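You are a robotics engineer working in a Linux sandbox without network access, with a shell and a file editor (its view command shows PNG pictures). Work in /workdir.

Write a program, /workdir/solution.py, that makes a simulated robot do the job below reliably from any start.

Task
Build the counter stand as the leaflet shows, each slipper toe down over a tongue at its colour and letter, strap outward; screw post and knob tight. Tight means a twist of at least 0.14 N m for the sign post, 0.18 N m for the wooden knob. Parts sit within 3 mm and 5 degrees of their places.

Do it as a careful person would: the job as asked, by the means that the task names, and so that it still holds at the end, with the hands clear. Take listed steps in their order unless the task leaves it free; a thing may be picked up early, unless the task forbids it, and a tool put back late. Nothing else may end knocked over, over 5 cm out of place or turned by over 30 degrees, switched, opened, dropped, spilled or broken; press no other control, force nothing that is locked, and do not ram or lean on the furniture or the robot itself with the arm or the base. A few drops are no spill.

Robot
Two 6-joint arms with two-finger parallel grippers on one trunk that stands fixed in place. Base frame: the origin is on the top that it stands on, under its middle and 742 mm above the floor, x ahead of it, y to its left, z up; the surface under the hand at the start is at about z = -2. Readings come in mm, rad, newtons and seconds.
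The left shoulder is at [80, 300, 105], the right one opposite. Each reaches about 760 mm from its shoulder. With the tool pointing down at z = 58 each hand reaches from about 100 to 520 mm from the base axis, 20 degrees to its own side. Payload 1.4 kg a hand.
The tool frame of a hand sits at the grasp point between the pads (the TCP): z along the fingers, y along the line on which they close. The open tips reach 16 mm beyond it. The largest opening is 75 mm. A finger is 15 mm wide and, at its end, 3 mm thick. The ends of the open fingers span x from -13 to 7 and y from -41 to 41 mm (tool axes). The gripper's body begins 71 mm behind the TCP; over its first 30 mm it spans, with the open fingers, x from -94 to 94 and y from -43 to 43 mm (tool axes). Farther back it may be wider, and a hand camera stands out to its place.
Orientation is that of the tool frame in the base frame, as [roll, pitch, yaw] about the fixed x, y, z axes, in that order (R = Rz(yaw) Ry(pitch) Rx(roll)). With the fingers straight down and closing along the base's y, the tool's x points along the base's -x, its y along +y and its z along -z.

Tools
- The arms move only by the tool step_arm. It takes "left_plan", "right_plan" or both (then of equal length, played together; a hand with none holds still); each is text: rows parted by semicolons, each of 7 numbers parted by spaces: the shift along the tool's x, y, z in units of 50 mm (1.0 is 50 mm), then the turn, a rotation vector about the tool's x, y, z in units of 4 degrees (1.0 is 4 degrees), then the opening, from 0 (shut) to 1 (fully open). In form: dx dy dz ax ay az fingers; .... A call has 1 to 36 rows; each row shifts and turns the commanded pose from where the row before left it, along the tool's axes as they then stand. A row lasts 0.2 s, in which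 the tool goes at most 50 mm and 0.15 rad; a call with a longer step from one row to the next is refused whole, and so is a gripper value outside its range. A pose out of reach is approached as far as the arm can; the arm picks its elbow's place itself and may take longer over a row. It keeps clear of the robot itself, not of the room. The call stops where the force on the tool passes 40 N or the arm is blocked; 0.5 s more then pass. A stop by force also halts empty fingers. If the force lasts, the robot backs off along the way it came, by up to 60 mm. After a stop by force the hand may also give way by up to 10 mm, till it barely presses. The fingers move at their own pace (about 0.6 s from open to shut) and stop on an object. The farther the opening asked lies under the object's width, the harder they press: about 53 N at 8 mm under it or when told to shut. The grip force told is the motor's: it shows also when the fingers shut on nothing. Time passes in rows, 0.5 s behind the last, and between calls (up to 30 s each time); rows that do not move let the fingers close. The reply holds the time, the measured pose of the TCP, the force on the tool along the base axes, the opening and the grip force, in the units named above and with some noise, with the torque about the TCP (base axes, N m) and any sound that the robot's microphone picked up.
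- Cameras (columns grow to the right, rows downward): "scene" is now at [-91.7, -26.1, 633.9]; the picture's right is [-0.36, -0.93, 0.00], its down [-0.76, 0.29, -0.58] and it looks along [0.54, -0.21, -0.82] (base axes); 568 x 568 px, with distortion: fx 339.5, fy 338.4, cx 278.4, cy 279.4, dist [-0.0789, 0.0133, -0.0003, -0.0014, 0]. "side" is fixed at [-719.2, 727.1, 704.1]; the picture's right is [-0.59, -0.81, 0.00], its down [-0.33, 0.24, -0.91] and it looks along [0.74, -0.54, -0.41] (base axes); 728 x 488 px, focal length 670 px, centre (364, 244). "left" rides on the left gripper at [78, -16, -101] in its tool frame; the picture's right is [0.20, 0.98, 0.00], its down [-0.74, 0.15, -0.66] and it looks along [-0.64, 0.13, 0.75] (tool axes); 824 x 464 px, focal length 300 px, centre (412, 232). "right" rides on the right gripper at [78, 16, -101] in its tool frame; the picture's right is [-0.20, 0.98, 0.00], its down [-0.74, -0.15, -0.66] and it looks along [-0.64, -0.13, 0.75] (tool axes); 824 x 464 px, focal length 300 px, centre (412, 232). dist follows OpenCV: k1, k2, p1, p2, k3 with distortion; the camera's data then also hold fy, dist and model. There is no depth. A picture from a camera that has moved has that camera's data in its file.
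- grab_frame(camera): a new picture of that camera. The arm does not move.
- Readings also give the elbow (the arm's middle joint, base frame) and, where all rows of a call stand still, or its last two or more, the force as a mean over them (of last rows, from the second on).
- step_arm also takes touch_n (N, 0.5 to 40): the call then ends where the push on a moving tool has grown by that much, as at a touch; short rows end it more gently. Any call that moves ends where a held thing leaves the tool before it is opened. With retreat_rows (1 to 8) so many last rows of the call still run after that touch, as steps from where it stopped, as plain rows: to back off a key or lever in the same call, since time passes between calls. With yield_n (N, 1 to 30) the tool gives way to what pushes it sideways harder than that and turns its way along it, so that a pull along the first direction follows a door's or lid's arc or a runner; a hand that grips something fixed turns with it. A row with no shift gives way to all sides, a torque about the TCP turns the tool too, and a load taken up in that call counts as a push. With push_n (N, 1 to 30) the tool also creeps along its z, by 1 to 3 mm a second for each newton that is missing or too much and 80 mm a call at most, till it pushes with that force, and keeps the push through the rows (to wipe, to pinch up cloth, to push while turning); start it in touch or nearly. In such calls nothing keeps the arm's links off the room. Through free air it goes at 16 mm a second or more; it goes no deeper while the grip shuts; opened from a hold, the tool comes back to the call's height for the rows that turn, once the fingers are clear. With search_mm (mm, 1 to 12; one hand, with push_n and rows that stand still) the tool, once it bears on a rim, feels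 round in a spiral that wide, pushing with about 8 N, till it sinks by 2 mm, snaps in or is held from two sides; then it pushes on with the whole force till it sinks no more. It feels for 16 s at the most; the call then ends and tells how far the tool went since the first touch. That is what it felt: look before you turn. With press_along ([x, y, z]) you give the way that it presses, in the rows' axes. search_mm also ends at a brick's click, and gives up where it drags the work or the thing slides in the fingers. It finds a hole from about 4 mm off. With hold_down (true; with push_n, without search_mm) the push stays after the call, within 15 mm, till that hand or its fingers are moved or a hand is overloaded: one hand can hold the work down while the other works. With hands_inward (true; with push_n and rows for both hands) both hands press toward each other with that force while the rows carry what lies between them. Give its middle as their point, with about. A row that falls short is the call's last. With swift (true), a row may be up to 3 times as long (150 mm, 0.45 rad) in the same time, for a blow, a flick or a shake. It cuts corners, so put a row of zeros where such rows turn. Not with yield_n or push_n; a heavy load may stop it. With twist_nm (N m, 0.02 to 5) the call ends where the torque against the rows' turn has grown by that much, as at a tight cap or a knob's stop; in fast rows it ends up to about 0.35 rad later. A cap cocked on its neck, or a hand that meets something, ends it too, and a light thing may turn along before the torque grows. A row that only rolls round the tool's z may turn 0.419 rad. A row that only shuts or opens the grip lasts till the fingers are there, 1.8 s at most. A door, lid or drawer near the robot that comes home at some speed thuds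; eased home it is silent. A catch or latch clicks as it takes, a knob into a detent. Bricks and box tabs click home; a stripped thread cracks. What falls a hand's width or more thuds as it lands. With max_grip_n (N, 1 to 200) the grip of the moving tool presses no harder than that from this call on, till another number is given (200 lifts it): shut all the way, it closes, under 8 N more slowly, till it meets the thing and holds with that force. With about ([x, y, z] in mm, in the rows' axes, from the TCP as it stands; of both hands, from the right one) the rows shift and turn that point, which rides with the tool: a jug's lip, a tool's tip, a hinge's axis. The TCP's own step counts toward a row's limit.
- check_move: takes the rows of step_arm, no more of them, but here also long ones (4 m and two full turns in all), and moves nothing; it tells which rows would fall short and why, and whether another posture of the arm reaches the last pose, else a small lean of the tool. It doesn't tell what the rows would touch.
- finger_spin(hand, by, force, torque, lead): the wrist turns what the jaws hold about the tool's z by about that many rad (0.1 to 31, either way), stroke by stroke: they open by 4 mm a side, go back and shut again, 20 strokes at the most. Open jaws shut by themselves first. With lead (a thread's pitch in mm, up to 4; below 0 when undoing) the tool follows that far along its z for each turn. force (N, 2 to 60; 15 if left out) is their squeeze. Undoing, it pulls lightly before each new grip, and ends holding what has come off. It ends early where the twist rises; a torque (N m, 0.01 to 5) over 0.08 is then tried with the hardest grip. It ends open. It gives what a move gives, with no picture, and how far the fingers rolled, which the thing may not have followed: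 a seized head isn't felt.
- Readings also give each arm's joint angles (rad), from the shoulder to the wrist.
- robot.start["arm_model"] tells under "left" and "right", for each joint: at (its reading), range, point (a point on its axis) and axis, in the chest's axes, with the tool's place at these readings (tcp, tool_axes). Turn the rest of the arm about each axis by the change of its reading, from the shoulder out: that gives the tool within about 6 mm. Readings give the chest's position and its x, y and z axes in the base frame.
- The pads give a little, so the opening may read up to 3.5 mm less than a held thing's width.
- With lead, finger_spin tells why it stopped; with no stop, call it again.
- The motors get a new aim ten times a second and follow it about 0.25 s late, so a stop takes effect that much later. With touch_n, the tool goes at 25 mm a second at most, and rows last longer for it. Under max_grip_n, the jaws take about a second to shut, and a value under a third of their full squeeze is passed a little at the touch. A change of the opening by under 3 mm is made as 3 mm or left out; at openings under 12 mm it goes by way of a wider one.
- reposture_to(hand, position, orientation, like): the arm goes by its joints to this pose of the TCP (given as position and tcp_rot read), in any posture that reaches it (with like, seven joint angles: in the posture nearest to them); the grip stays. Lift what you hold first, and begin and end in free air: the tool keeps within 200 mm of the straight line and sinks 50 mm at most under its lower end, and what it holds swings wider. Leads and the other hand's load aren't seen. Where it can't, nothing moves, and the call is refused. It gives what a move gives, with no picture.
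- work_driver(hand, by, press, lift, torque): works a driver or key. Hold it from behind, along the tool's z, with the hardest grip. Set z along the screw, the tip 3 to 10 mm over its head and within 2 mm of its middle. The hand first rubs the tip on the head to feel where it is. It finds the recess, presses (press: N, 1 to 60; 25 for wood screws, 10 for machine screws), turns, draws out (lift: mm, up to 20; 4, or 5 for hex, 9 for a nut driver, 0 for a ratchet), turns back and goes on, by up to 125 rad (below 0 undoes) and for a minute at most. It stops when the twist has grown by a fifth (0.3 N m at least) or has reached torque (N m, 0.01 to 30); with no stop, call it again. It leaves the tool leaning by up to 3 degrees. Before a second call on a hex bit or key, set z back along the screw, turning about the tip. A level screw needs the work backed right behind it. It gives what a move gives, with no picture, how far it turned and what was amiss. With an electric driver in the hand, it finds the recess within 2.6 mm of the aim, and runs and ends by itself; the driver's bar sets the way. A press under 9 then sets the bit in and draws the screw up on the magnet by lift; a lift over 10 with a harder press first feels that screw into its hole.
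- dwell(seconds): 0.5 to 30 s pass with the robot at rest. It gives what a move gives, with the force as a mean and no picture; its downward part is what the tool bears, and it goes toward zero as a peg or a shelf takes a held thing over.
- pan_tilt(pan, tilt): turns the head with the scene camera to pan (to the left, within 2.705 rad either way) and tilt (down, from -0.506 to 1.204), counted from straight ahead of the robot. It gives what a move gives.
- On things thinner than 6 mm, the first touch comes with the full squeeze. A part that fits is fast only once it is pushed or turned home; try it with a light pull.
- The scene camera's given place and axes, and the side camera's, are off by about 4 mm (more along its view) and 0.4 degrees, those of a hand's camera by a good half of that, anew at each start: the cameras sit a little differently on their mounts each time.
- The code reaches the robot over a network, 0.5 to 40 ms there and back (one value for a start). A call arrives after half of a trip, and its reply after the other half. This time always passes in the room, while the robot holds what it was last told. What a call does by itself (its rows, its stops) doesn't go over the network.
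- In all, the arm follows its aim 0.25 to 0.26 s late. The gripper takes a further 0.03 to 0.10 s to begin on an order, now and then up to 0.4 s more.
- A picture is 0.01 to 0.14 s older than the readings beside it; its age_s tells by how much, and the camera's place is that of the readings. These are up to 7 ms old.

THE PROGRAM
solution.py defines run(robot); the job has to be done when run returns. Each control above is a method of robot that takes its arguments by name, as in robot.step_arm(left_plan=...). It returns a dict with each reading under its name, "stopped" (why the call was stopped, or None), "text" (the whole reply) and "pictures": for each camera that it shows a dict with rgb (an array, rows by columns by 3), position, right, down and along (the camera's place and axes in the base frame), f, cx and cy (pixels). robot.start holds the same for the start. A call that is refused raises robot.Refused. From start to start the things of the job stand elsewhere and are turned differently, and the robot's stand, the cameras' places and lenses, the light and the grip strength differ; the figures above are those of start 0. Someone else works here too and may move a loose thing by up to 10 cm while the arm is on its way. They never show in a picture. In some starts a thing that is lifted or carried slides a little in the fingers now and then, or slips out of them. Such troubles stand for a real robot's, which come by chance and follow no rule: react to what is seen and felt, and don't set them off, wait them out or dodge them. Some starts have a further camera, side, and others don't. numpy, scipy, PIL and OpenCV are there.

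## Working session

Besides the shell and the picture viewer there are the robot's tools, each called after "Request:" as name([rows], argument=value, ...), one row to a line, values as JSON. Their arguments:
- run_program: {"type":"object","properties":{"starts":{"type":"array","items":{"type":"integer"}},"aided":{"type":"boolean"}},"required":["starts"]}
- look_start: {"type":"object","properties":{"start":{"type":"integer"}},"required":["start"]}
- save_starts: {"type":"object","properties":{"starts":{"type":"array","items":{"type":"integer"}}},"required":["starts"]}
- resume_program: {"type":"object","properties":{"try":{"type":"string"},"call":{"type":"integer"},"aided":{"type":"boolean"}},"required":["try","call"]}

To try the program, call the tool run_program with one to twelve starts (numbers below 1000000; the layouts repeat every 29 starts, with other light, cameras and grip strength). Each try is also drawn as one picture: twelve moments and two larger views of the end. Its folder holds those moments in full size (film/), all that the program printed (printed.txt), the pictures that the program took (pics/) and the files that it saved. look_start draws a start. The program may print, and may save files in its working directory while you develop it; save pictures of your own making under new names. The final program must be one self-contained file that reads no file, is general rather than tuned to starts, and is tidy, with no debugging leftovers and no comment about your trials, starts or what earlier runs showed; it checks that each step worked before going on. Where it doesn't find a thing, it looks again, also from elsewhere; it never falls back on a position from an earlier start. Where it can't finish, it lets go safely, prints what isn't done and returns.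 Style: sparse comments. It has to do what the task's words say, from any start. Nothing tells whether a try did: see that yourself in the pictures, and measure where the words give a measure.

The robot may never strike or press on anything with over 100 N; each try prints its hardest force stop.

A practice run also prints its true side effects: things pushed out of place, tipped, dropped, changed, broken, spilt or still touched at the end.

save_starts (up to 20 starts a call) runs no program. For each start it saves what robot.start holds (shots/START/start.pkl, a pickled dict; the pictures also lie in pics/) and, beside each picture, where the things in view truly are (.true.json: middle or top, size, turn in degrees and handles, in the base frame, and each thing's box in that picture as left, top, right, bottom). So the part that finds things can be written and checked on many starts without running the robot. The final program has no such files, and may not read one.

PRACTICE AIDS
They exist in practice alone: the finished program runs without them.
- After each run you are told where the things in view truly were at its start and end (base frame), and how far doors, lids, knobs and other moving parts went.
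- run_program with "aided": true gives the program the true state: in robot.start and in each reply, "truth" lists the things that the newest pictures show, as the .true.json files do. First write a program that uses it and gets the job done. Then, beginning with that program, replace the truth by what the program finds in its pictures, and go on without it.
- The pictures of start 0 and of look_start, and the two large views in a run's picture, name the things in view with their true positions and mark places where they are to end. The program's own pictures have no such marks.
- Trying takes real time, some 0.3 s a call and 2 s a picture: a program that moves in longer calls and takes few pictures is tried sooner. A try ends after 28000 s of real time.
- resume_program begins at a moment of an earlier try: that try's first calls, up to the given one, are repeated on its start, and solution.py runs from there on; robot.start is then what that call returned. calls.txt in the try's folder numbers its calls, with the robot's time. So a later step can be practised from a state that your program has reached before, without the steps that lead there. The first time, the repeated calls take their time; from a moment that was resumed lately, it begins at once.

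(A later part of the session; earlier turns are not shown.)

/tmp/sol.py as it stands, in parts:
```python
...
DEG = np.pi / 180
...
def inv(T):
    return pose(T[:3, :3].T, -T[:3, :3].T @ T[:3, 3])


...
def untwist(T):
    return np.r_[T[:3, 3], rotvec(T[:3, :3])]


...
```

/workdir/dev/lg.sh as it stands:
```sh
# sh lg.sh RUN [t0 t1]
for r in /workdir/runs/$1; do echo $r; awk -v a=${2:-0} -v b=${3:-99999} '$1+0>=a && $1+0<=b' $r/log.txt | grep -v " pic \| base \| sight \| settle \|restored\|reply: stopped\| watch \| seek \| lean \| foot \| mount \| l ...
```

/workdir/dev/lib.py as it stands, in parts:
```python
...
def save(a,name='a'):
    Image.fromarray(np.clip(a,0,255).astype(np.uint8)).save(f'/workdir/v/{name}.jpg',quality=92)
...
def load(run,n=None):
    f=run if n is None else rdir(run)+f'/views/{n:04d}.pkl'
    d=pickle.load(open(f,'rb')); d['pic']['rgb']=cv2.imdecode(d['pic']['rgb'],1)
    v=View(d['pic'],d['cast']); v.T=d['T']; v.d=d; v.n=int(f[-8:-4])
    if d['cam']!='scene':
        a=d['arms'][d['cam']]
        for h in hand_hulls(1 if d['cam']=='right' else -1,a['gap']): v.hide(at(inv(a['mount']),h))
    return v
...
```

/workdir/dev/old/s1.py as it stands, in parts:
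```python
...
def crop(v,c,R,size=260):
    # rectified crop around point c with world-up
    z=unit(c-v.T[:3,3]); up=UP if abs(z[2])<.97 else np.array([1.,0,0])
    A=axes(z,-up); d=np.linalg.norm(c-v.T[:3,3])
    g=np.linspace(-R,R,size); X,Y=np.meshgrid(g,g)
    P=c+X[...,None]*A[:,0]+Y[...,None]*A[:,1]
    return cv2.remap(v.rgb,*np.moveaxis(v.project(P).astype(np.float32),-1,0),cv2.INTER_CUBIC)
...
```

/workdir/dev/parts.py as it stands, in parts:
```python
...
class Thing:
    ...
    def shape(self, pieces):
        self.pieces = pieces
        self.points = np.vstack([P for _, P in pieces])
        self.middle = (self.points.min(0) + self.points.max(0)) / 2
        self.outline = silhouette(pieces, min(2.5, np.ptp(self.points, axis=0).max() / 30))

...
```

```bash
cd /workdir/dev; cat > q.py <<'E'
from PIL import Image
R='/workdir/runs/056_start220/pics/'
import glob
names=['203_scene','204_left','213_left','214_right']
ims=[Image.open(glob.glob(R+n+'.*g')[0]).convert('RGB') for n in names]
W=Image.new('RGB',(1648,928))
for i,m in enumerate(ims):
    if m.size[1]>464: m=m.crop((100,60,430,246)).resize((824,464))
    W.paste(m,((i%2)*824,(i//2)*464))
W.save('/workdir/v/a.jpg',quality=88)
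E
python3 q.py; ls /workdir/runs/056_start220; cat devtools.py | head -70
```

```text
calls.txt
cp0.pkl
cp125.pkl
cp156.pkl
cp197.pkl
cp241.pkl
cp245.pkl
cp249.pkl
cp253.pkl
cp257.pkl
cp94.pkl
film
film.png
log.txt
pics
printed.txt
sends.pkl
solution.py
views

# ---- development only ----
import pickle, os, time, traceback
_LOG = open('log.txt', 'w'); _RIG = []
def _f(x):
    if isinstance(x, np.ndarray): return '[' + ' '.join(('%.1f' if np.abs(x).max() > 1.01 else '%.2f') % v for v in x.ravel()) + ']'
    if isinstance(x, (float, np.floating)): return '%.2f' % x
    return str(x)
def note(*a):
    if a[0] == 'TROUBLE' and _RIG: checkpoint(_RIG[0])
    _LOG.write('%6.1f ' % (_RIG[0].reply['time_s'] if _RIG else 0) + ' '.join(map(_f, a)) + '\n'); _LOG.flush()
    if a[0] in ('seat', 'swung', 'thread', 'stroke', 'sign down', 'SCREW', 'sign off') and JOG and _RIG[0].robot.truth: jog(_RIG[0])
JOG = False
def jog(rig):
    rig.robot.grab_frame(camera='scene'); Y = ['.'] * 6
    if tget('base'): rig.B0 = shifted(tpose(tget('base')[0]), [0, 0, 8])
    for t in tget('slipper'):
        p = at(inv(rig.B0), t['centre']); k = round(heading(p) / DEG / 60) % 6
        Y[k] = '%d' % round((rz(-k * 60 * DEG) @ p)[1] * (1 if k % 2 else -1))
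    note('JOG', *Y, rig.B0[:2, 3], round(heading(rig.B0[:3, 0]) / DEG))
class _Count:
    def __init__(s, r): s._r = r; s.n = 0; s.truth = r.start.get('truth'); s.start = r.start; s.Refused = r.Refused
    def __getattr__(s, k):
        f = getattr(s._r, k)
        def g(**a):
            s.n += 1
            r = f(**a)
            if r.get('truth'): s.truth = r['truth']
            for key in r:
                if key not in s.start and not any(w in key for w in ('mean force', 'joints allow', 'taken', 'truth', 'in reach')): note('   reply:', key, r[key])
            return r
        return g
_init = Rig.__init__
def _init2(self, robot, pics=None):
    robot = _Count(robot)
    if pics: robot.start = dict(robot.start, pictures={k: dict(p, rgb=np.full(p['rgb'], 99, np.uint8)) for k, p in pics.items()})
    _init(self, robot); _RIG[:] = [self]; os.makedirs('views', exist_ok=True); self.tag = ''
Rig.__init__ = _init2
def _record(self, view, pic, arm):
    n = view.n = self.robot.n
    p = dict(pic); p['rgb'] = cv2.imencode('.jpg', p['rgb'], [cv2.IMWRITE_JPEG_QUALITY, 98, cv2.IMWRITE_JPEG_SAMPLING_FACTOR, cv2.IMWRITE_JPEG_SAMPLING_FACTOR_444])[1]
    pickle.dump(dict(pic=p, T=view.T, cam=arm.name if arm else 'scene', base=self.cal.base(), tag=self.tag, truth=self.robot.truth, cast=arm.cast if arm else None,
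        arms={a.name: dict(T=a.T, q=a.q, mount=a.mount(), gap=a.gap) for a in self.arms},
        things={k: dict(T=t.T, grip=t.grip, hand=t.hand.name if t.hand else None, foot=getattr(t, 'foot', None)) for k, t in self.things.items()}), open('views/%04d.pkl' % n, 'wb'))
    note('  pic', n, arm.name if arm else 'scene', self.tag)
Rig.record = _record
def tget(n): return [t for t in _RIG[0].robot.truth if n in t['name']]
def tpose(t): return pose(rz(t['yaw'] * DEG), t['centre'])
def safe(f):
    def g(robot):
        try: f(robot)
        except BaseException:
            t = traceback.format_exc(); note(t); print('CRASH', t[-400:])
    return g
_send = Arm.send; _SENDS = open('sends.pkl', 'wb')
def _send2(self, aims, rest=1, **o):
    a0, r0 = self.aim.copy(), self.reading.copy()
    r = _send(self, aims, rest, **o)
    pickle.dump(dict(arm=self.name, n=self.rig.robot.n, a0=a0, r0=r0, aims=np.array(aims), aim=self.aim, reading=self.reading, F=self.force, M=self.torque, o=o, stop=r, text=self.rig.reply['text'], gap=self.gap), _SENDS); _SENDS.flush()
    return r
Arm.send = _send2

def _state(o, skip): return {k: v for k, v in vars(o).items() if k not in skip}
def checkpoint(rig, label=''):
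    d = dict(cal=vars(rig.cal), rig=_state(rig, ('robot', 'cal', 'arms', 'things', 'reply', 'resting', 'views')),
             arms=[dict(_state(a, ('rig', 'chain', 'motors', 'drive', 'blank', 'held')), drive=vars(a.drive)) for a in rig.arms],
             things={k: dict(_state(t, ('outline', 'hand', 'hands', 'grasps', 'widths', 'costs', 'pieces', 'points', 'bulk', 'cloud', 'kinds', 'misses')), kind=type(t).__name__, seats={o.name: T for o, T in t.seats.items()}, hand=t.hand and t.hand.name) for k, t in rig.things.items()})
    pickle.dump(d, open('cp%d.pkl' % rig.robot.n, 'wb')); note('CHECKPOINT', rig.robot.n, label)
def restore(robot):
    import base64, zlibTraceback (most recent call last):
  File "/workdir/dev/q.py", line 5, in <module>
    ims=[Image.open(glob.glob(R+n+'.*g')[0]).convert('RGB') for n in names]
                    ~~~~~~~~~~~~~~~~~~~~^^^
IndexError: list index out of range
```

View /workdir/v/a.jpg

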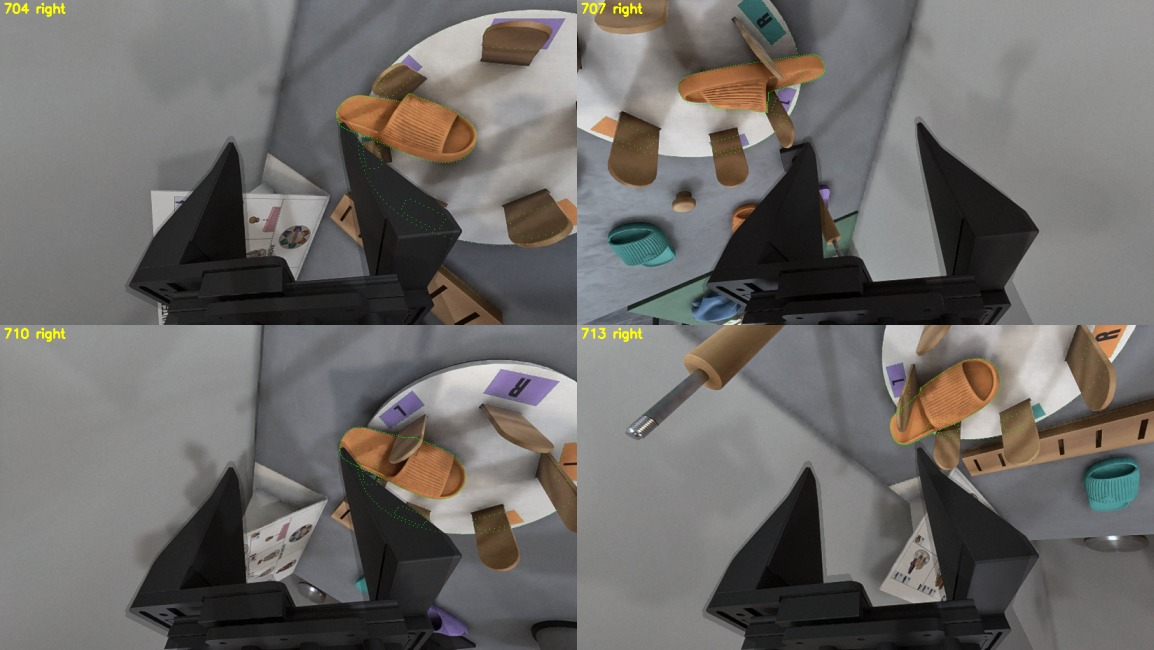

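```bash
cd /workdir/dev; cat lib.py | head -60; ls /workdir/runs/056_start220/pics | head -8
cat > q.py <<'E'
from lib import *
import pickle
R='/workdir/runs/056_start220/'
ims=[]
for n in (203,204,213,214):
    d=pickle.load(open(R+'views/%04d.pkl'%n,'rb')); m=cv2.imdecode(d['pic']['rgb'],1)
    if m.shape[0]>464: m=cv2.resize(m[100:286,100:430],(824,464))
    ims.append(m)
W=np.vstack([np.hstack(ims[:2]),np.hstack(ims[2:])])
cv2.imwrite('/workdir/v/a.jpg',cv2.resize(W[...,::-1],None,fx=.8,fy=.8))
f=open(R+'sends.pkl','rb')
np.set_printoptions(precision=1,suppress=True)
while 1:
    try: s=pickle.load(f)
    except EOFError: break
    if 204<s['n']<216: print(s['n'],s['arm'],len(s['aims']),s['r0'][:3,3],s['reading'][:3,3],s['aim'][:3,3],s['F'],s['M'].round(2),s['stop'], untwist(inv(s['r0'])@s['reading'])[3:]/DEG)
E
python3 q.py
```

```text
import os,sys,pickle,glob,time
for _f in 'geo kin plan vis models parts see arm scout carry job'.split():
    _p=f'/workdir/dev/{_f}.py'
    if os.path.exists(_p): exec(compile(open(_p).read(),_p,'exec'))
from PIL import Image
np.set_printoptions(precision=2,suppress=True,linewidth=170)
def save(a,name='a'):
    Image.fromarray(np.clip(a,0,255).astype(np.uint8)).save(f'/workdir/v/{name}.jpg',quality=92)
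def tile(ims,cols):
    h=max(i.shape[0] for i in ims);w=max(i.shape[1] for i in ims)
    M=np.zeros(((len(ims)+cols-1)//cols*h,cols*w,3),np.uint8)
    for k,i in enumerate(ims):
        if i.ndim==2: i=np.dstack([i]*3)
        M[k//cols*h:k//cols*h+i.shape[0],k%cols*w:k%cols*w+i.shape[1]]=np.clip(i,0,255)
    return M
def tget(tr,n): return [t for t in tr if n in t['name']]
def tpose(t): return pose(rz(t['yaw']*DEG),t['centre'])
def draw(v,fit=None,k=0,C=None,outline=None,T=None,S=1,img=None,col=(0,255,0)):
    im=cv2.resize(np.clip(v.rgb*np.where(v.hidden,.8,1)[...,None],0,255).astype(np.uint8),None,fx=S,fy=S,interpolation=cv2.INTER_CUBIC) if img is None else img
    C=v.T if C is None else C
    if T is None and fit is not None: T=fit.T
    def dots(uv,c):
        for u in np.clip((uv+.5)*S-.5,-99,9999): cv2.circle(im,tuple(u.round().astype(int)),1 if S>1 else 0,c,-1)
    if outline:
        M=inv(C)@T
        for g in outline(inv(M)[:3,3]): dots(v.pixels(at(M,g[1])),col)
    if fit is not None: dots(fit.hits,(255,0,0))
    return im
def rdir(run): return sorted(glob.glob(f'/workdir/runs/{run}*'),key=len)[0]
def load(run,n=None):
    f=run if n is None else rdir(run)+f'/views/{n:04d}.pkl'
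    d=pickle.load(open(f,'rb')); d['pic']['rgb']=cv2.imdecode(d['pic']['rgb'],1)
    v=View(d['pic'],d['cast']); v.T=d['T']; v.d=d; v.n=int(f[-8:-4])
    if d['cam']!='scene':
        a=d['arms'][d['cam']]
        for h in hand_hulls(1 if d['cam']=='right' else -1,a['gap']): v.hide(at(inv(a['mount']),h))
    return v
def tagged(run,tag):
    return [f for f in sorted(glob.glob(rdir(run)+'/views/*.pkl')) if tag in pickle.load(open(f,'rb'))['tag']]
def sends(run):
    f=open(rdir(run)+'/sends.pkl','rb'); S=[]
    while True:
        try: S.append(pickle.load(f))
        except EOFError: return S
def plot(series,w=400,h=260,title=''):
    im=np.full((h,w,3),255,np.uint8); X=np.concatenate([s[0] for s in series]);Y=np.concatenate([s[1] for s in series])
    x0,x1,y0,y1=X.min(),X.max()+1e-9,Y.min(),Y.max()+1e-9
    f=lambda x,y:(int(30+(x-x0)/(x1-x0)*(w-40)),int(h-18-(y-y0)/(y1-y0)*(h-36)))
    if y0<0<y1: cv2.line(im,f(x0,0),f(x1,0),(180,180,180))
    for k,s in enumerate(series):
        for x,y in zip(*s[:2]): cv2.circle(im,f(x,y),2,[(255,0,0),(0,0,255),(0,160,0),(200,120,0),(160,0,160),(0,160,160)][k%6],-1)
    for t,p in ((title,(w//3,12)),('%.3g'%y1,(0,20)),('%.3g'%y0,(0,h-20)),('%.3g'%x0,(25,h-3)),('%.3g'%x1,(w-45,h-3))): cv2.putText(im,t,p,0,.38,(0,0,0))
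    return im

_TH={}
def mk(k,s):
    if k not in _TH: _TH[k]=Rack([]) if k=='rack' else Tongue(k) if 'tongue' in k else Slipper(k,k.split()[0]) if ' ' in k else globals()[k.capitalize()]()
    t=_TH[k]
    if s.get('foot'): t.shape(t.model(t.colour,s['foot']))
    return t
000_left.json
000_left.png
000_right.json
000_right.png
000_scene.json
000_scene.png
000_side.json
000_side.pngTraceback (most recent call last):
  File "/workdir/dev/q.py", line 16, in <module>
    if 204<s['n']<216: print(s['n'],s['arm'],len(s['aims']),s['r0'][:3,3],s['reading'][:3,3],s['aim'][:3,3],s['F'],s['M'].round(2),s['stop'], untwist(inv(s['r0'])@s['reading'])[3:]/DEG)
                                                            ~~~~~~~^^^^^^
IndexError: too many indices for array: array is 1-dimensional, but 2 were indexed
```

View /workdir/v/a.jpg

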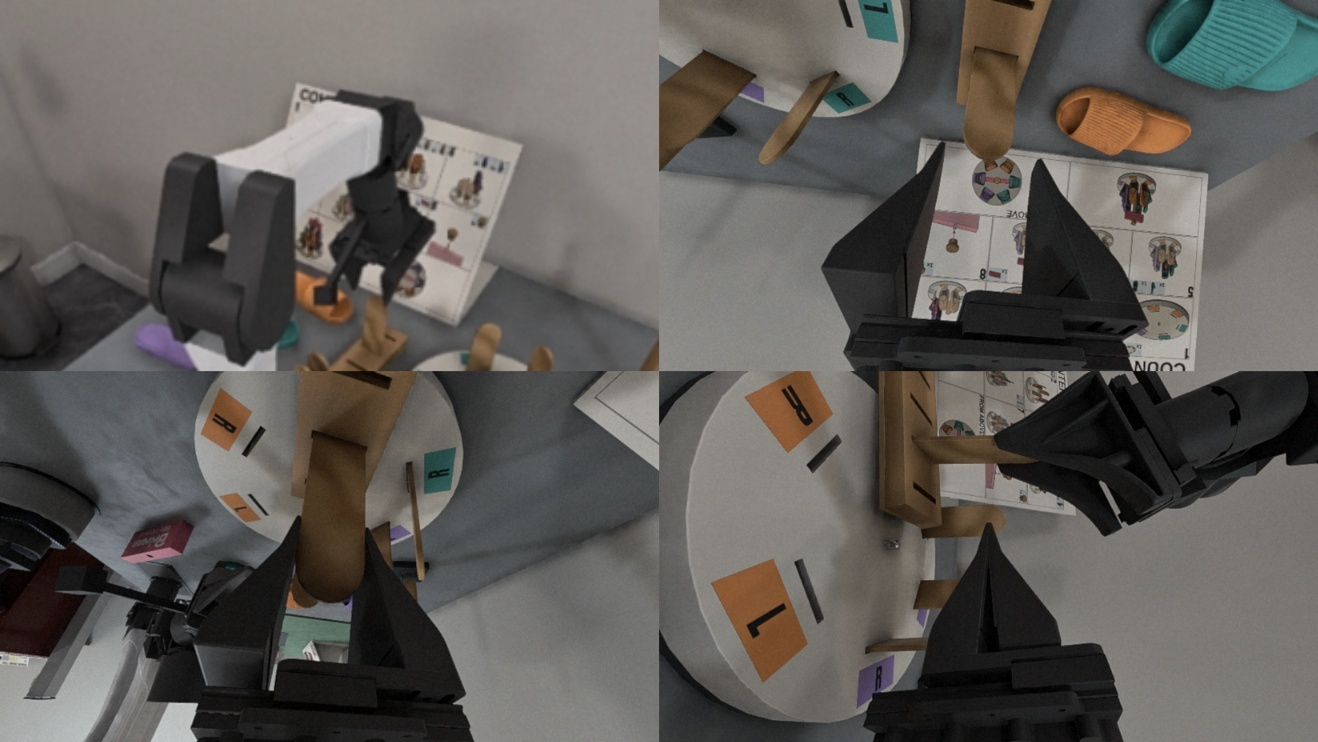

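```bash
cd /workdir/dev; sh lg.sh 056_start225 1085 1668 | grep -v CHECKPOINT.*[0-9]\ $; grep CHECKPOINT ../runs/056_start225/log.txt | sed -n 14,20p
```

```text
/workdir/runs/056_start225
1096.9 MOUNTED teal slipper 1 [0.6 1.2 1.0 -0.9 0.6 -0.8]
1096.9 CHECKPOINT 601 the post cpu 104
1098.7 TAKE post right grasp 163 [0.0 0.0 174.0] [0.75 0.43 -0.50] 25 cost 2.25 0.00 26.00
1107.5 closed 23.90 25 55.50 [-0.4 -0.0 -1.8] [-0.5 -0.0 -1.8 0.1 0.0 -0.0]
1126.9 SLID post [0.35 -0.04 -0.42 0.02 -0.31 0.07] 0.27 0.27
1133.8 feel 1 4
1147.2 seat 0 [2.6 1.9 -6.0] [4.8 6.3 1.5]
1147.2 SLID post [-0.06 -0.21 -0.17 0.07 0.40 -0.13] 0.11 0.11
1147.2 TROUBLE the post is not in the hand as expected
1159.3 SLID post [-0.31 0.12 0.61 -0.64 0.20 -0.39] 0.66 0.66
1167.2 feel 1 4
1180.5 seat 0 [0.36 0.68 -0.10] [3.6 3.9 2.3]
1182.2 feel 1 4
1191.5 seat 1 [0.5 -2.7 -6.6] [4.4 3.4 2.3]
1191.5 seated? [-0.6 -2.0 -7.0]
1200.5 swung
1202.4 thread -114.00 -1.14 0.35 [-0.6 -7.5 -7.5]
1211.1 SCREW left [-0.71 0.00 -0.71] -0.71 -66.00 -198.00 -148.50 5.50
1236.3 stroke 0.00 0.17 None 131.81 23.50 [-0.34 0.03 0.03] [-3.1 0.9 0.0]
1250.2 stroke 0.37 0.17 None 131.91 23.10 [-0.02 -0.01 0.06] [-3.6 -0.4 0.5]
1264.3 stroke 0.73 0.17 None 131.43 23.30 [0.03 0.11 0.06] [-3.1 -1.1 0.1]
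1278.6 stroke 1.10 0.17 None 131.77 23.30 [-0.12 -0.04 0.03] [-3.2 -0.3 -0.3]
1292.1 stroke 1.46 0.17 None 131.52 23.50 [0.15 0.10 0.11] [-1.9 -0.5 0.1]
1306.1 stroke 1.83 0.17 None 132.08 23.50 [0.03 -0.09 0.10] [-3.3 -0.9 -0.6]
1320.8 stroke 2.20 0.17 None 131.58 23.50 [0.07 0.08 0.04] [-2.7 -0.8 -0.2]
1334.7 stroke 2.56 0.17 None 131.67 23.50 [0.06 0.05 0.01] [-3.7 -0.4 -0.2]
1349.0 stroke 2.93 0.17 None 131.75 23.30 [0.05 0.10 0.09] [-3.9 -0.9 -0.6]
1364.6 stroke 3.29 0.17 None 131.13 23.30 [0.13 0.02 0.12] [-2.9 -0.8 -0.8]
1372.8 left stopped in row 4 the torque grew by the amount asked
1372.8 stroke 3.66 0.17 stopped in row 4  6.56 23.10 [0.08 -0.04 -0.17] [-0.3 3.0 -1.5]
1380.9 left stopped in row 10 the torque grew by the amount asked
1380.9 stroke 3.82 0.35 stopped in row 10 9.25 23.70 [0.24 0.00 -0.04] [-0.10 -0.30 -0.20]
1386.2 left stopped in row 4 the torque grew by the amount asked
1386.2 stroke 3.82 0.35 stopped in row 4  1.54 23.30 [0.27 -0.01 0.07] [-0.60 -0.20 0.30]
1391.2 left stopped in row 4 the torque grew by the amount asked
1391.2 stroke 3.82 0.19 stopped in row 4  0.39 23.50 [0.09 -0.04 -0.03] [-0.5 2.2 -1.7]
1398.0 MOUNTED post [0.73 0.60 -0.07 -0.01 0.00 0.02]
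1398.0 CHECKPOINT 728 the sign cpu 125
1399.4 TAKE sign left grasp 41 [-40.0 0.0 34.0] [-0.34 0.00 -0.94] 20 cost 9.64 0.00 16.00
1417.6 closed 19.30 20 55.90 [1.9 -0.0 -1.4] [-1.1 0.4 -0.4 -0.0 0.0 -0.2]
1419.3 PASS sign to right 488 [40.0 0.0 25.0] [0.50 -0.87 0.00] 50 6.85 8.85
1436.7 DESYNC right [20.5 -18.4 -3.4 27.6 9.3 2.5] 4.30 0.02
1443.4 closed 49.80 50 56.10 [0.2 0.2 -2.1] [0.09 0.12 -0.92 -0.24 0.06 0.13]
1461.1 feel 1 3
1472.7 seat 0 [-1.0 -0.2 -5.0] [0.7 0.3 1.1]
1472.7 seated? [-1.1 -0.6 -4.5]
1472.7 sign down [-1.1 -0.6 54.5] [0.7 0.3 1.1]
1476.2 sign down [-0.3 0.1 30.9] [0.00 0.30 0.40]
1479.3 sign down [0.3 0.0 6.5] [0.30 -0.90 0.50]
1482.5 sign down [0.17 -0.20 -0.92] [-0.1 0.3 -2.8]
1507.0 TROUBLE the sign did not stay in its place
1520.8 TUMBLED sign 3 0.15 [32.1 29.3 200.9] [0.66 0.07 -0.75]
1663.0 TROUBLE no clear way for the right arm
1665.4 TROUBLE no clear way for the right arm
1667.6 TROUBLE no clear way for the right arm
1042.2 CHECKPOINT 571 the slipper at teal L cpu 95
1096.9 CHECKPOINT 601 the post cpu 104
1147.2 CHECKPOINT 629 
1398.0 CHECKPOINT 728 the sign cpu 125
1507.0 CHECKPOINT 785 
1663.0 CHECKPOINT 870 
1665.4 CHECKPOINT 872 
```

View /workdir/runs/056_start225/film.png

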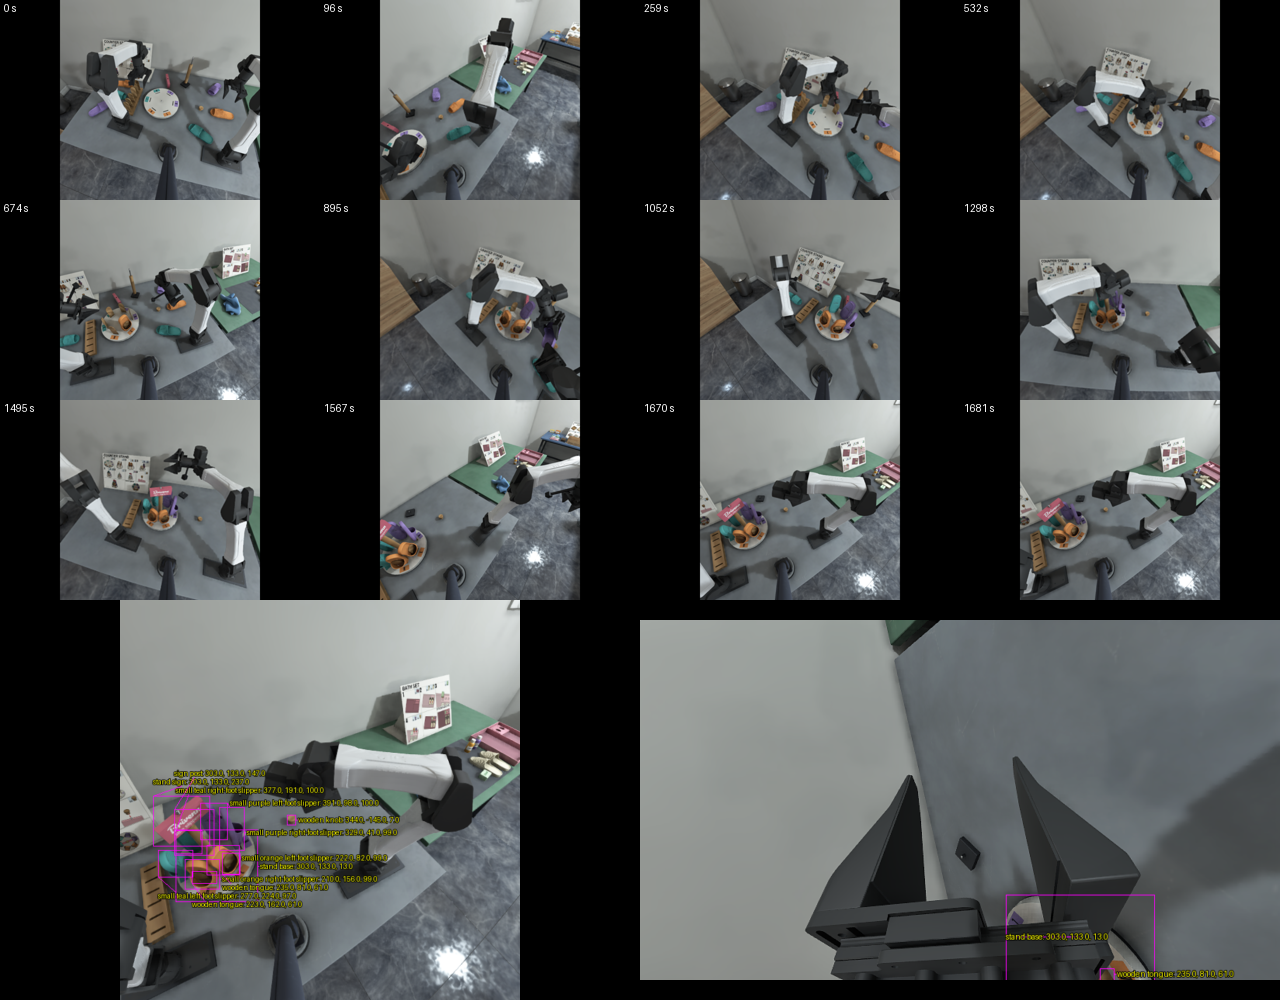

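```bash
cd /workdir/dev; awk '$1+0>=1482 && $1+0<=1521' ../runs/056_start225/log.txt | grep -v " seek \| base " | cut -c1-150; awk '$1+0>=1640 && $1+0<=1666' ../runs/056_start225/log.txt | grep -v " seek \| base " | cut -c1-150; grep -n "    def \|^def \|^class " job.py | tr '\n' ' '
```

```text
1482.5 sign down [0.17 -0.20 -0.92] [-0.1 0.3 -2.8]
1485.9   pic 774 left the sign
1485.9   pic 775 right the sign
1485.9   sight sign left False 0 0.00 6 [0.00 0.00 0.00 0.00 0.00 0.00 0.00] 0.01
1485.9   sight sign right False 90 0.14 27 [-0.0 -0.0 2.8 0.1 -0.3 0.1 0.0] 0.01
1497.0   pic 779 right the sign
1497.0   sight sign right False 129 0.01 22 [0.01 -0.04 -0.32 0.00 0.00 -0.33 0.00] 0.01
1501.1   pic 782 right the sign
1501.1   sight sign right False 138 0.03 21 [0.01 -0.04 0.84 0.02 0.01 0.06 0.01] 0.01
1507.0   pic 785 left the sign
1507.0   sight sign left False 133 0.02 13 [-0.00 0.04 -0.70 -0.03 0.00 0.15 -0.02] 0.01
1507.0 CHECKPOINT 785 
1507.0 TROUBLE the sign did not stay in its place
1508.2   pic 787 scene the sign
1511.6   pic 790 left the sign
1516.3   pic 793 right the sign
1520.8   pic 796 right the sign
1520.8 TUMBLED sign 3 0.15 [32.1 29.3 200.9] [0.66 0.07 -0.75]
1640.9   pic 858 right the sign
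1647.4   pic 861 right the sign
1652.1   pic 864 left the sign
1657.9   pic 867 left the sign
1663.0   pic 870 right the sign
1663.0 CHECKPOINT 870 
1663.0 TROUBLE no clear way for the right arm
1665.4   pic 872 scene the sign
1665.4 CHECKPOINT 872 
1665.4 TROUBLE no clear way for the right arm
3:class Job(Carrier): 4:    def __init__(self, rig): 8:    def stand(self, k=0, r=0.0, z=0.0, turn=0.0): 11:    def hover(self, thing, goals, lo, hi, target=None): 31:    def move(self, thing, poses, pace): 34:    def mount(self, thing, T): 43:    def set_tongue(self, k): 52:    def insert(self, tongue, goals): 75:    def feel(self, thing, way, sides, attempt, within): 80:        def fits(stages): 93:    def slot_in(self, tongue, mouth, attempt): 99:        def way(side, size): 108:    def set_slipper(self, k): 122:    def hanging(self, k, height, sideways=0.0, outward=0.0): 127:    def hang(self, slipper, k): 136:        def over(height, gap, *lean): 159:    def poised(self, k, height=0.0, share=1.0, sideways=0.0): 163:    def poise(self, slipper, k, way, height, sideways=0.0): 173:    def askew(self, k): 177:    def tipped(self, k): 180:    def straighten(self, k): 199:    def fingertip(self, thing, path): 215:    def steer(self, k): 245:    def find_lean(self, k): 257:    def straighten_all(self): 273:    def regrasp(self, thing, stages, grasps, widths, costs): 291:    def seat(self, thing, goal, top, depth, target=None): 296:        def way(side, size): 320:    def arc(self, arm, thing, A, G, gap, widest=True): 334:    def swing(self, arm, A, G, to, pace=0.135, **options): 336:        def angle(): 346:    def make_room(self, arm, A, G, hi, lo): 349:    def goals(self, thing): 355:    def start_thread(self, thing, depth, target=None): 384:    def wrench(self, thing, A, height):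 400:    def screw(self, thing, home, height, torque, firm): 415:        def stroke(length, pace, limit): 442:    def thread_sign(self, sign, post): 457:    def skew(self, sign): 460:    def align_sign(self, sign, short=DEG): 490:    def move_aside(self, thing): 499:    def clear_way(self): 506:    def set_post(self): 513:    def set_sign(self): 519:    def set_knob(self): 532:    def check_sign(self): 539:    def steps(self): 552:    def recover(self): 571:    def attempt(self, step, arguments): 585:    def clear_hands(self): 595:def run(robot): 
```

```bash
cd /workdir/dev; sed -n '/def mount_sign\|def set_sign/,/def set_knob\|def mount_knob/p' job.py; grep -n "did not stay" -B32 -A6 job.py
```

```text
    def set_sign(self):
        sign = self.rig.things["sign"]
        if not sign.mounted:
            self.thread_sign(sign, self.rig.things["post"])
        self.align_sign(sign)

    def set_knob(self):
8-    def stand(self, k=0, r=0.0, z=0.0, turn=0.0):
9-        return self.rig.cal.base() @ pose(rz((60 * k + turn) * DEG), polar(60 * k * DEG) * r + z * UP)
10-
11-    def hover(self, thing, goals, lo, hi, target=None):
12-        """Hold the thing over one of the goals with both cameras on it; lo and hi bound the part of it that matters."""
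13-        third = (hi[2] - lo[2]) / 3 * UP
14-        points = np.vstack([corners(lo, hi), corners(lo + third, hi - third)])
15-        for attempt in range(4):
16-            goal, way = self.bring(thing, goals)
17-            arm, backdrops, place = thing.hand, len(self.rig.backdrops), goal.T
18-            low = place @ inv(thing.grip)
19-            q = arm.chain.ik(np.array([shifted(low, goal.rise * UP), low, backed(low, way, 50)]))[0]
20-            self.travel(arm, q[0])
21-            self.watch(arm, at(thing.place, points), [thing.name, target and target.name], q)
22-            if target:
23-                self.rig.loosen(target, np.multiply(target.play[0], [0.6, 0.6, 0.1, 0.6, 0.4, 0.4]), target.play[1])
24-            self.check_held(thing, beside=target)
25-            if attempt < 2 and (len(self.rig.backdrops) > backdrops or apart(goal.T, place)[0] > 15):
26-                continue
27-            if self.place_costs(arm, thing, inv(thing.grip)[None], np.array([thing.width]), [goal], 2)[0][0, 0] < 20:
28-                return goal, way
29-        raise Trouble("the %s keeps shifting in the fingers" % thing.name)
30-
31-    def move(self, thing, poses, pace):
32-        thing.hand.trace([T @ inv(thing.grip) for T in poses], pace)
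33-
34-    def mount(self, thing, T):
35-        """Measure where a part has come to rest on the stand."""
36-        thing.T, thing.mounted, thing.lost = T, True, False
37-        self.rig.loosen(thing, *thing.play)
38-        if not self.rig.observe(self.rig.arms, thing)[0] and not self.measure(thing, *thing.play):
39-            thing.mounted, thing.lost, thing.home = False, True, None
40:            raise Trouble("the %s did not stay in its place" % thing.name)
41-        note("MOUNTED", thing.name, untwist(inv(T) @ thing.T) * [1, 1, 1, 57, 57, 57])
42-
43-    def set_tongue(self, k):
44-        goals = [self.goal(self.stand(k, SLOT_R, -17, turn), 38) for turn in (90, -90)]
45-        rack = self.rig.things["rack"]
46-        if k not in self.tongues or self.tongues[k] in rack.seats:
```

```bash
cd /workdir/dev; sed -n '442,602p' job.py
```

```text
    def thread_sign(self, sign, post):
        goal, way = self.hover(sign, self.goals(sign), [-40, -10, -110], [40, 10, 50], post)
        sign.home = shifted(goal.T, -2 * UP)
        self.seat(sign, goal, 59, 3.5, post)
        for _ in range(8):
            z = offset(sign, goal.T)[2]
            note("sign down", offset(sign, goal.T), sign.hand.force)
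            if z < 2:
                break
            rocking = [goal.T @ pose(rot(polar(a) * 1.5 * DEG * (a < 6)), max(z - 3.5 * a, -2) * UP)
                       for a in np.arange(1, 5) * np.pi / 2]
            self.move(sign, rocking, 3)
        self.release(sign, way)
        self.mount(sign, shifted(goal.T, -2 * UP))

    def skew(self, sign):
        return wrap(2 * heading((inv(self.stand()) @ sign.T)[:3, 0])) / 2

    def align_sign(self, sign, short=DEG):
        """Turn the sign to a little short of its place, since tightening the knob takes it along."""
        rig, slack = self.rig, 0.0
        for allowed in np.linspace(1.5, 3.2, 7) * DEG:
            off = self.skew(sign) - short
            note("sign off", off / DEG, slack / DEG)
            if abs(off) < allowed:
                return
            off += np.sign(off) * slack
            for share in (1, 0.5, 0.25):
                stages = [sign.T @ pose(rz(-off * share * s)) for s in (0, 0.5, 1)]
                choice = self.regrasp(sign, stages, sign.grasps, sign.widths, np.where(sign.widths > 30, np.inf, sign.costs))
                if choice:
                    break
            else:
                break
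            arm, g, (way, _, back) = choice
            if np.linalg.norm(offset(sign, arm.other.T)) < 140:
                arm.other.park()
            rig.observe([arm], sign)
            A, G = sign.T, sign.grasps[g]
            if self.close_on(arm, A @ G, way, 20, sign):
                arm.turned = 0
                sign.T = A @ pose(rz(self.swing(arm, A, G, -off * share, 0.06)[1]))
                arm.jaws(opening(20))
                self.withdraw(arm, back)
            self.mount(sign, sign.T)
            slack = np.clip(abs(off * share) - apart(A, sign.T)[1], 0, 6 * DEG)
        raise Trouble("the sign is not square to its place")

    def move_aside(self, thing):
        for _ in range(4):
            if thing.hand:
                self.put_down(thing, self.goals(thing))
            self.make_sure(thing)
            if self.prospect(thing, thing.T, [thing.costs] * 2) < MAKESHIFT + 5:
                return
            self.take(thing, self.goals(thing))

    def clear_way(self):
        """Move the sign and the knob now if the slippers on the stand would keep the hands from them."""
        for thing in (self.rig.things[name] for name in ("sign", "knob")):
            self.attempt(self.move_aside, (thing,))
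            if thing.hand:
                self.put_down(thing)

    def set_post(self):
        post = self.rig.things["post"]
        if not post.mounted:
            self.start_thread(post, 6)
        # Firmer than the knob, which would else turn the post on, and the sign with it.
        self.screw(post, 0, 174, 0.14, 0.35)

    def set_sign(self):
        sign = self.rig.things["sign"]
        if not sign.mounted:
            self.thread_sign(sign, self.rig.things["post"])
        self.align_sign(sign)

    def set_knob(self):
        knob, sign = self.rig.things["knob"], self.rig.things["sign"]
        if not knob.mounted:
            self.start_thread(knob, 3, sign)
        for attempt in range(3):
            if attempt:
                self.align_sign(sign, np.clip(-0.6 * self.skew(sign), 0, 3 * DEG))
            self.screw(knob, 240, 21, 0.18, 0.31)
            self.mount(sign, sign.T)
            if abs(self.skew(sign)) < (3.2 + 0.5 * attempt) * DEG:
                return
        raise Trouble("the sign turns with the knob")

    def check_sign(self):
        sign = self.rig.things["sign"]
        self.mount(sign, sign.T)
        note("SIGN AT END", self.skew(sign) / DEG)
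        if abs(self.skew(sign)) > 4.5 * DEG:
            self.set_knob()

    def steps(self):
        yield "looking over the table", self.survey, ()
        for k in sorted(range(6), key=lambda k: -self.stand(k, SLOT_R)[0, 3]):
            yield "the tongue at %s %s" % PLACES[k], self.set_tongue, (k,)
        yield "making room round the stand", self.clear_way, ()
        for k in sorted(range(6), key=lambda k: ((k // 2 + 1) % 3, -self.stand(k, SLOT_R)[0, 3])):
            yield "the slipper at %s %s" % PLACES[k], self.set_slipper, (k,)
        yield "the post", self.set_post, ()
        yield "the sign", self.set_sign, ()
        yield "the knob", self.set_knob, ()
        yield "setting the slippers straight", self.straighten_all, ()
        yield "a last look at the sign", self.check_sign, ()

    def recover(self):
        """Free the hands, and see where a part that has left them has got to."""
        for arm in self.rig.arms:
            if arm.held and arm.held.mounted:
                arm.let_go()
            self.get_clear(arm)
        for thing in self.loose():
            if thing.lost and thing.source is not None:
                last, source, thing.source = thing.T, thing.source, None
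                if thing.home is not None and np.hypot(*(last - thing.home)[:2, 3]) < 15:
                    with suppress(Trouble):
                        self.mount(thing, thing.home)
                elif np.hypot(*(last - source)[:2, 3]) < 15 and not thing.fallen:
                    thing.T, thing.lost = source, False
                    thing.lost = not self.measure(thing, [2, 2, 1, 1.5, 1.5, 3])
                if thing.lost:
                    below = [*at(last, thing.middle)[:2], self.level(thing, last[:3, 3]) + 20]
                    thing.T, thing.fallen = pose(thing.rests[-1][:3, :3], below) @ pose(p=-thing.middle), True

    def attempt(self, step, arguments):
        for k in range(8):
            try:
                if k:
                    self.recover()
                for arm in self.rig.arms:
                    if k in (2, 4, 6) and arm.held:
                        self.put_down(arm.held)
                return step(*arguments)
            except (Trouble, self.rig.robot.Refused) as trouble:
                note("TROUBLE", trouble)
                reason = str(trouble)
        return reason

    def clear_hands(self):
        with suppress(Trouble, self.rig.robot.Refused):
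            self.recover()
        for arm in sorted(self.rig.arms, key=lambda arm: not arm.held):
            with suppress(Trouble, self.rig.robot.Refused):
                if arm.held:
                    self.put_down(arm.held)
                arm.park()


def run(robot):
    job, reason = Job(Rig(robot)), None
    for name, step, arguments in job.steps():
        reason = reason or job.attempt(step, arguments)
        if reason:
            print("Not done:", name)
    job.clear_hands()
    print("Stopped: " + reason if reason else "The stand is built.")
```

```bash
cd /workdir/dev; sed -n '108,317p' scout.py
```

```text
        if isinstance(thing, Sign) and thing.fallen:
            eye = at(inv(thing.T), view.T[:3, 3])
            P = np.mgrid[-38:39:2, 0:1, 28:40:2].reshape(3, -1).T + [0, 10 * np.sign(eye[1]), 0]
            poses = [thing.T, thing.T @ pose(ry(np.pi), 50 * UP)]
            pink = [sample(view.hsv[..., 1], view.project(at(T, P))[None]).mean() for T in poses]
            thing.T, thing.rough = poses[np.argmin(pink)], abs(unit(eye)[1]) < 0.35 or np.ptp(pink) < 0.02
            note("sign text", *pink)

    def views_of(self, thing, count=4, near=210, facing=None):
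        """Pictures of the thing from a free hand, each from another side."""
        rig, used, steep = self.rig, [], 0.92 if isinstance(thing, Slipper) and not thing.mounted else 0.7
        points, middle = at(thing.T, corners(thing.points.min(0), thing.points.max(0))), at(thing.T, thing.middle)
        inner, names = at(thing.T, thing.points[::len(thing.points) // 24 + 1]), [t.name for t in (thing, *thing.seats)]
        for _ in range(count):
            options = []
            for arm in (arm for arm in rig.arms if not arm.held):
                q, C = (a[:400] for a in arm.viewpoints(points, near, 400, 22, 85, count=20000))
                clear = arm.space(alone=not arm.other.held).clearance(q, 32) > 31 if len(q) else []
                q, eyes = q[clear], C[clear, :3, 3]
                far = np.linalg.norm(middle - eyes, axis=1)
                rays = (middle - eyes) / far[:, None]
                cost = far / 150 + np.abs(rays[:, 2] + steep) * 3 + travel(q, arm.q) / 1500
                cost += [4 * (1 - rig.visible(eye, inner, arm.other.balls(), names, thing.colour).mean()) for eye in eyes]
                cost += sum(3 * np.maximum(rays @ ray, 0) ** 4 for ray in used)
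                cost += 0 if facing is None else 4 * np.abs(rays @ facing)
                options.append((cost.min(initial=99), arm, q, cost))
            for _, arm, q, cost in sorted(options, key=lambda o: o[0]):
                if len(q):
                    self.give_way(arm, q[cost.argmin()], 45)
                if arm.take_best(q, cost, 30):
                    view = arm.look()
                    rig.sight_base(view)
                    view.T = arm.camera()
                    used.append(unit(middle - view.T[:3, 3]))
                    yield view
                    break

    def give_way(self, arm, postures, gap):
        if not arm.other.held and ball_gaps(*arm.balls(postures), *arm.other.balls()).min() < gap:
            arm.other.park(postures)

    def loose(self):
        rack = self.rig.things["rack"]
        return [t for t in self.rig.things.values() if not (t.mounted or t.hand or t in rack.seats or isinstance(t, Leaflet))]

    def fit_all(self, thing, views, T, spread, pivot):
        """Fit the thing to one picture after another; gives the share of its outline that they bear out, and its pose."""
        for reach in (16, 8):
            stiff, shares = np.linalg.inv(variance(np.multiply(spread, reach / 7), inv(T) @ pivot)), []
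            for view in views:
                fit = self.rig.fit(thing, view, T, np.linalg.inv(stiff) + variance([1, 1, 1, 0.5, 0.5, 0.5]), reach)
                T, stiff = fit.T, stiff + fit.info
                shares.append(fit.met / (fit.shown + 20))
        return np.mean(shares), T

    def by_stand(self, thing, within):
        return thing.fallen and np.hypot(*at(inv(self.rig.cal.base()) @ thing.T, thing.middle)[:2]) < BASE_R + within

    def search_stand(self, thing):
        """Look for a dropped thing on the stand, where it may lean or hang anyhow; meanwhile the hands keep well off."""
        rig, last, lost = self.rig, thing.T, thing.lost
        thing.T = shifted(last, (at(rig.cal.base(), 60 * UP) - at(last, thing.middle)) * [0.3, 0.3, 1] * lost)
        rig.unknown = [drum(rig.cal.base(), BASE_R + 10, -200, 150)]
        try:
            if self.locate_tilted(thing, list(self.views_of(thing, 3, 260))):
                return True
        finally:
            rig.unknown = []
        thing.T, thing.lost = last, lost
        return False

    def locate_tilted(self, thing, views):
        clues = [(view, self.evidence(view, thing)) for view in views]
        poses = any_poses(thing, clues, self.rig.cal.base(), self.rig.rng) if len(views) > 1 else []
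        fits = [self.fit_all(thing, views, T, [3, 3, 3, 4, 4, 4], T @ pose(p=thing.middle)) for T in poses]
        share, T = max(fits, key=lambda f: f[0] + joint_agreement(thing, f[1], clues), default=(0, thing.T))
        note("TUMBLED", thing.name, len(views), share, at(inv(self.rig.cal.base()) @ T, thing.middle), T[2, :3])
        if share < 0.4:
            return False
        thing.T, thing.lost = T, False
        self.study(thing, max(views, key=lambda view: abs(unit(at(inv(T), view.T[:3, 3]))[1])))
        thing.rough = not self.measure(thing, [2, 2, 2, 3, 3, 3], pose(p=thing.middle), views[-1:])
        return not thing.rough

    def inspect(self, thing, around=130):
        if self.by_stand(thing, 120 if thing.lost else 50) and self.search_stand(thing):
            return True
        for view in self.views_of(thing, 3, facing=thing.T[:3, 1] if thing.seats else None):
            for other in self.loose():
                if other.rough and other is not thing and isinstance(other, (Sign, Post, Knob)) and not other.lost:
                    if view.arm.frames(at(other.T, other.points)):
                        self.locate(other, [view], 40)
            leaflet = self.rig.things["leaflet"]
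            if leaflet.rough and np.linalg.norm(leaflet.T[:3, 3] - view.T[:3, 3]) < 450:
                fit = self.rig.fit(leaflet, view, leaflet.T, variance([6, 6, 0.5, 0.1, 0.3, 1.5]), 10)
                note("leaflet", fit.met, fit.share, fit.x)
                if fit.met > 80 and fit.share > 0.5:
                    leaflet.T, leaflet.rough = fit.T, False
            if self.locate(thing, [view], around) and not thing.rough:
                thing.lost = thing.fallen and not self.measure(thing, [4, 4, 4, 6, 6, 6], pose(p=thing.middle), [view])
                return not thing.lost
        thing.rough = thing.lost
        return False

    def measure(self, thing, spread, pivot=np.eye(4), views=(), count=1):
        """Settle the pose of a thing at rest by pictures from several sides; tells whether they bear it out."""
        self.rig.loosen(thing, spread, pivot)
        fits = [self.rig.sight(thing, view) for view in views]
        for view in self.views_of(thing, count + 2, 170):
            fits.append(self.rig.sight(thing, view))
            if sum(fit.ok for fit in fits) >= count + len(views):
                return True
        return sum(fit.ok for fit in fits) > sum(fit.shown > 60 and fit.share < 0.15 for fit in fits)

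    def overview(self):
        """Pictures of the whole table, with the free arms swung out of the way."""
        arms = [arm for arm in self.rig.arms if not arm.held]
        for arm in arms:
            arm.park()
            arm.follow([arm.q, np.array([-2.4 * arm.chain.side, 0.45, 0.75, 1.45, 0, 0])])
        views = [self.scene(pan) for pan in (0.8, 0, -0.8)]
        for arm in arms:
            arm.follow([arm.q, arm.parked()])
        return views

    def glance(self, thing):
        """See with the head's camera whether something has been moved, and if so look at it closely."""
        view = self.scene(np.clip(heading(thing.T[:3, 3] + self.rig.cal.base()[:3, 3]), -0.8, 0.8))
        moved = []
        for other in self.loose():
            fit = not other.lost and not other.fallen and self.seek(other, view, 140)
            if fit and fit.value > 0.3:
                middle = at(fit.T, other.middle)
                if min(np.linalg.norm(middle - p) for p in [at(other.T, other.middle), *other.glimpses]) > 30:
                    stay = self.seek(other, view, 22)
                    if stay and stay.value > 0.75 * fit.value:
                        continue
                    note("MOVED", other.name, fit.T[:3, 3] - other.T[:3, 3])
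                    other.glimpses.append(middle)
                    self.put(other, fit.T)
                    other.rough = True
                    moved.append(other)
        for other in moved:
            self.make_sure(other)
        return bool(moved)

    def find(self, thing):
        """Look where it was last known, then over the whole table with the head, then all over it with the hands."""
        last, thing.lost = thing.T, True
        thing.fallen = self.rig.table is not None and not isinstance(thing, Rack)
        if last is not None and (self.inspect(thing, 250) or self.locate(thing, self.overview()) and self.inspect(thing)):
            return
        spots = np.array([[x, y, self.rig.floor] for x in (100, 400) for y in (-540, -320, -100, 100, 320, 540)])
        first = [0, 700 * np.sign(self.rig.cal.base()[1, 3]), 0] if last is None else last[:3, 3]
        for spot in sorted(spots, key=lambda p: np.linalg.norm(p - first)):
            thing.T, thing.lost = pose(p=spot) @ thing.rests[-1], True
            if self.locate(thing, list(self.views_of(thing, 1, 360))) and self.inspect(thing):
                return
        thing.T, thing.lost = last, True
        raise Trouble("the %s is nowhere to be seen" % thing.name)

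    def survey(self):
        rig = self.rig
        for arm in rig.arms:
            arm.fold()
        views = self.overview()
        if not self.find_stand(views) and not self.find_stand([self.scene(pan, 0.7) for pan in (0.3, -0.3)]):
            raise Trouble("the base is nowhere to be seen")
        for thing in self.loose():
            thing.lost = not self.locate(thing, views)
        ends = np.vstack([at(T, corners(-half, half)) for group in rig.solids().values() for T, half, _ in group])
        rig.fixed["bounds"] = [box(pose(p=[ends[:, 0].max() + 150, 0, 400]), [100, 1200, 600])]
        for s in (1, -1):
            edge = max((s * ends[:, 1]).max(), 350)
            rig.fixed["bounds"] += [box(pose(p=[400, s * (edge + far), 0]), [800, 300, high])
                                    for far, high in ((470, 120), (700, 900))]
        for arm in rig.arms[::-1]:
            arm.other.park()
            for gap in (75, 0):
                arm.jaws(gap)
                arm.fit_mount()
            before = rig.cal.base()
            rig.calibrate(arm, 6)
            change = rig.cal.base() @ inv(before)
            rig.head = change @ rig.head
            for thing in self.loose() + [rig.things["leaflet"]]:
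                if thing.T is not None:
                    self.put(thing, change @ thing.T)
        for thing in self.loose():
            self.make_sure(thing)
        feet = [at(t.T, t.points) for t in self.loose()]
        feet += [at(rig.cal.base(), ring(BASE_R, 0, 12)[0]), corners([20, -345, 0], [100, 345, 0])]
        rig.table = ConvexHull(np.vstack(feet)[:, :2]).equations

    def make_sure(self, thing):
        if thing.lost or thing.rough and not self.inspect(thing):
            self.find(thing)

    def find_stand(self, views):
        rig, plane, turns = self.rig, pose(p=[400, 0, BASE_H - 3]), np.arange(0, 360, 6) * DEG
        _, T, view = max(((*seek_base(view, plane, 400, turns, 4), view) for view in views), key=lambda f: f[0])
        fit = Fit(base_outline([]), view, T, variance([6, 6, 2, 0.3, 0.3, 4]), 3)
        if fit.share < 0.5:
            return False
        rig.cal.set_base(fit.T, [8, 8, 4, 0.03])
        value, T = max((seek_leaflet(view, rig.floor, rig.rng) for view in views), key=lambda f: f[0])
        note("stand", fit.share, "leaflet", value, T[:3, 3], heading(T[:3, 0]))
        if value > 0.18:
            rig.things["leaflet"].T, rig.things["leaflet"].rough = T, True
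        return True
```

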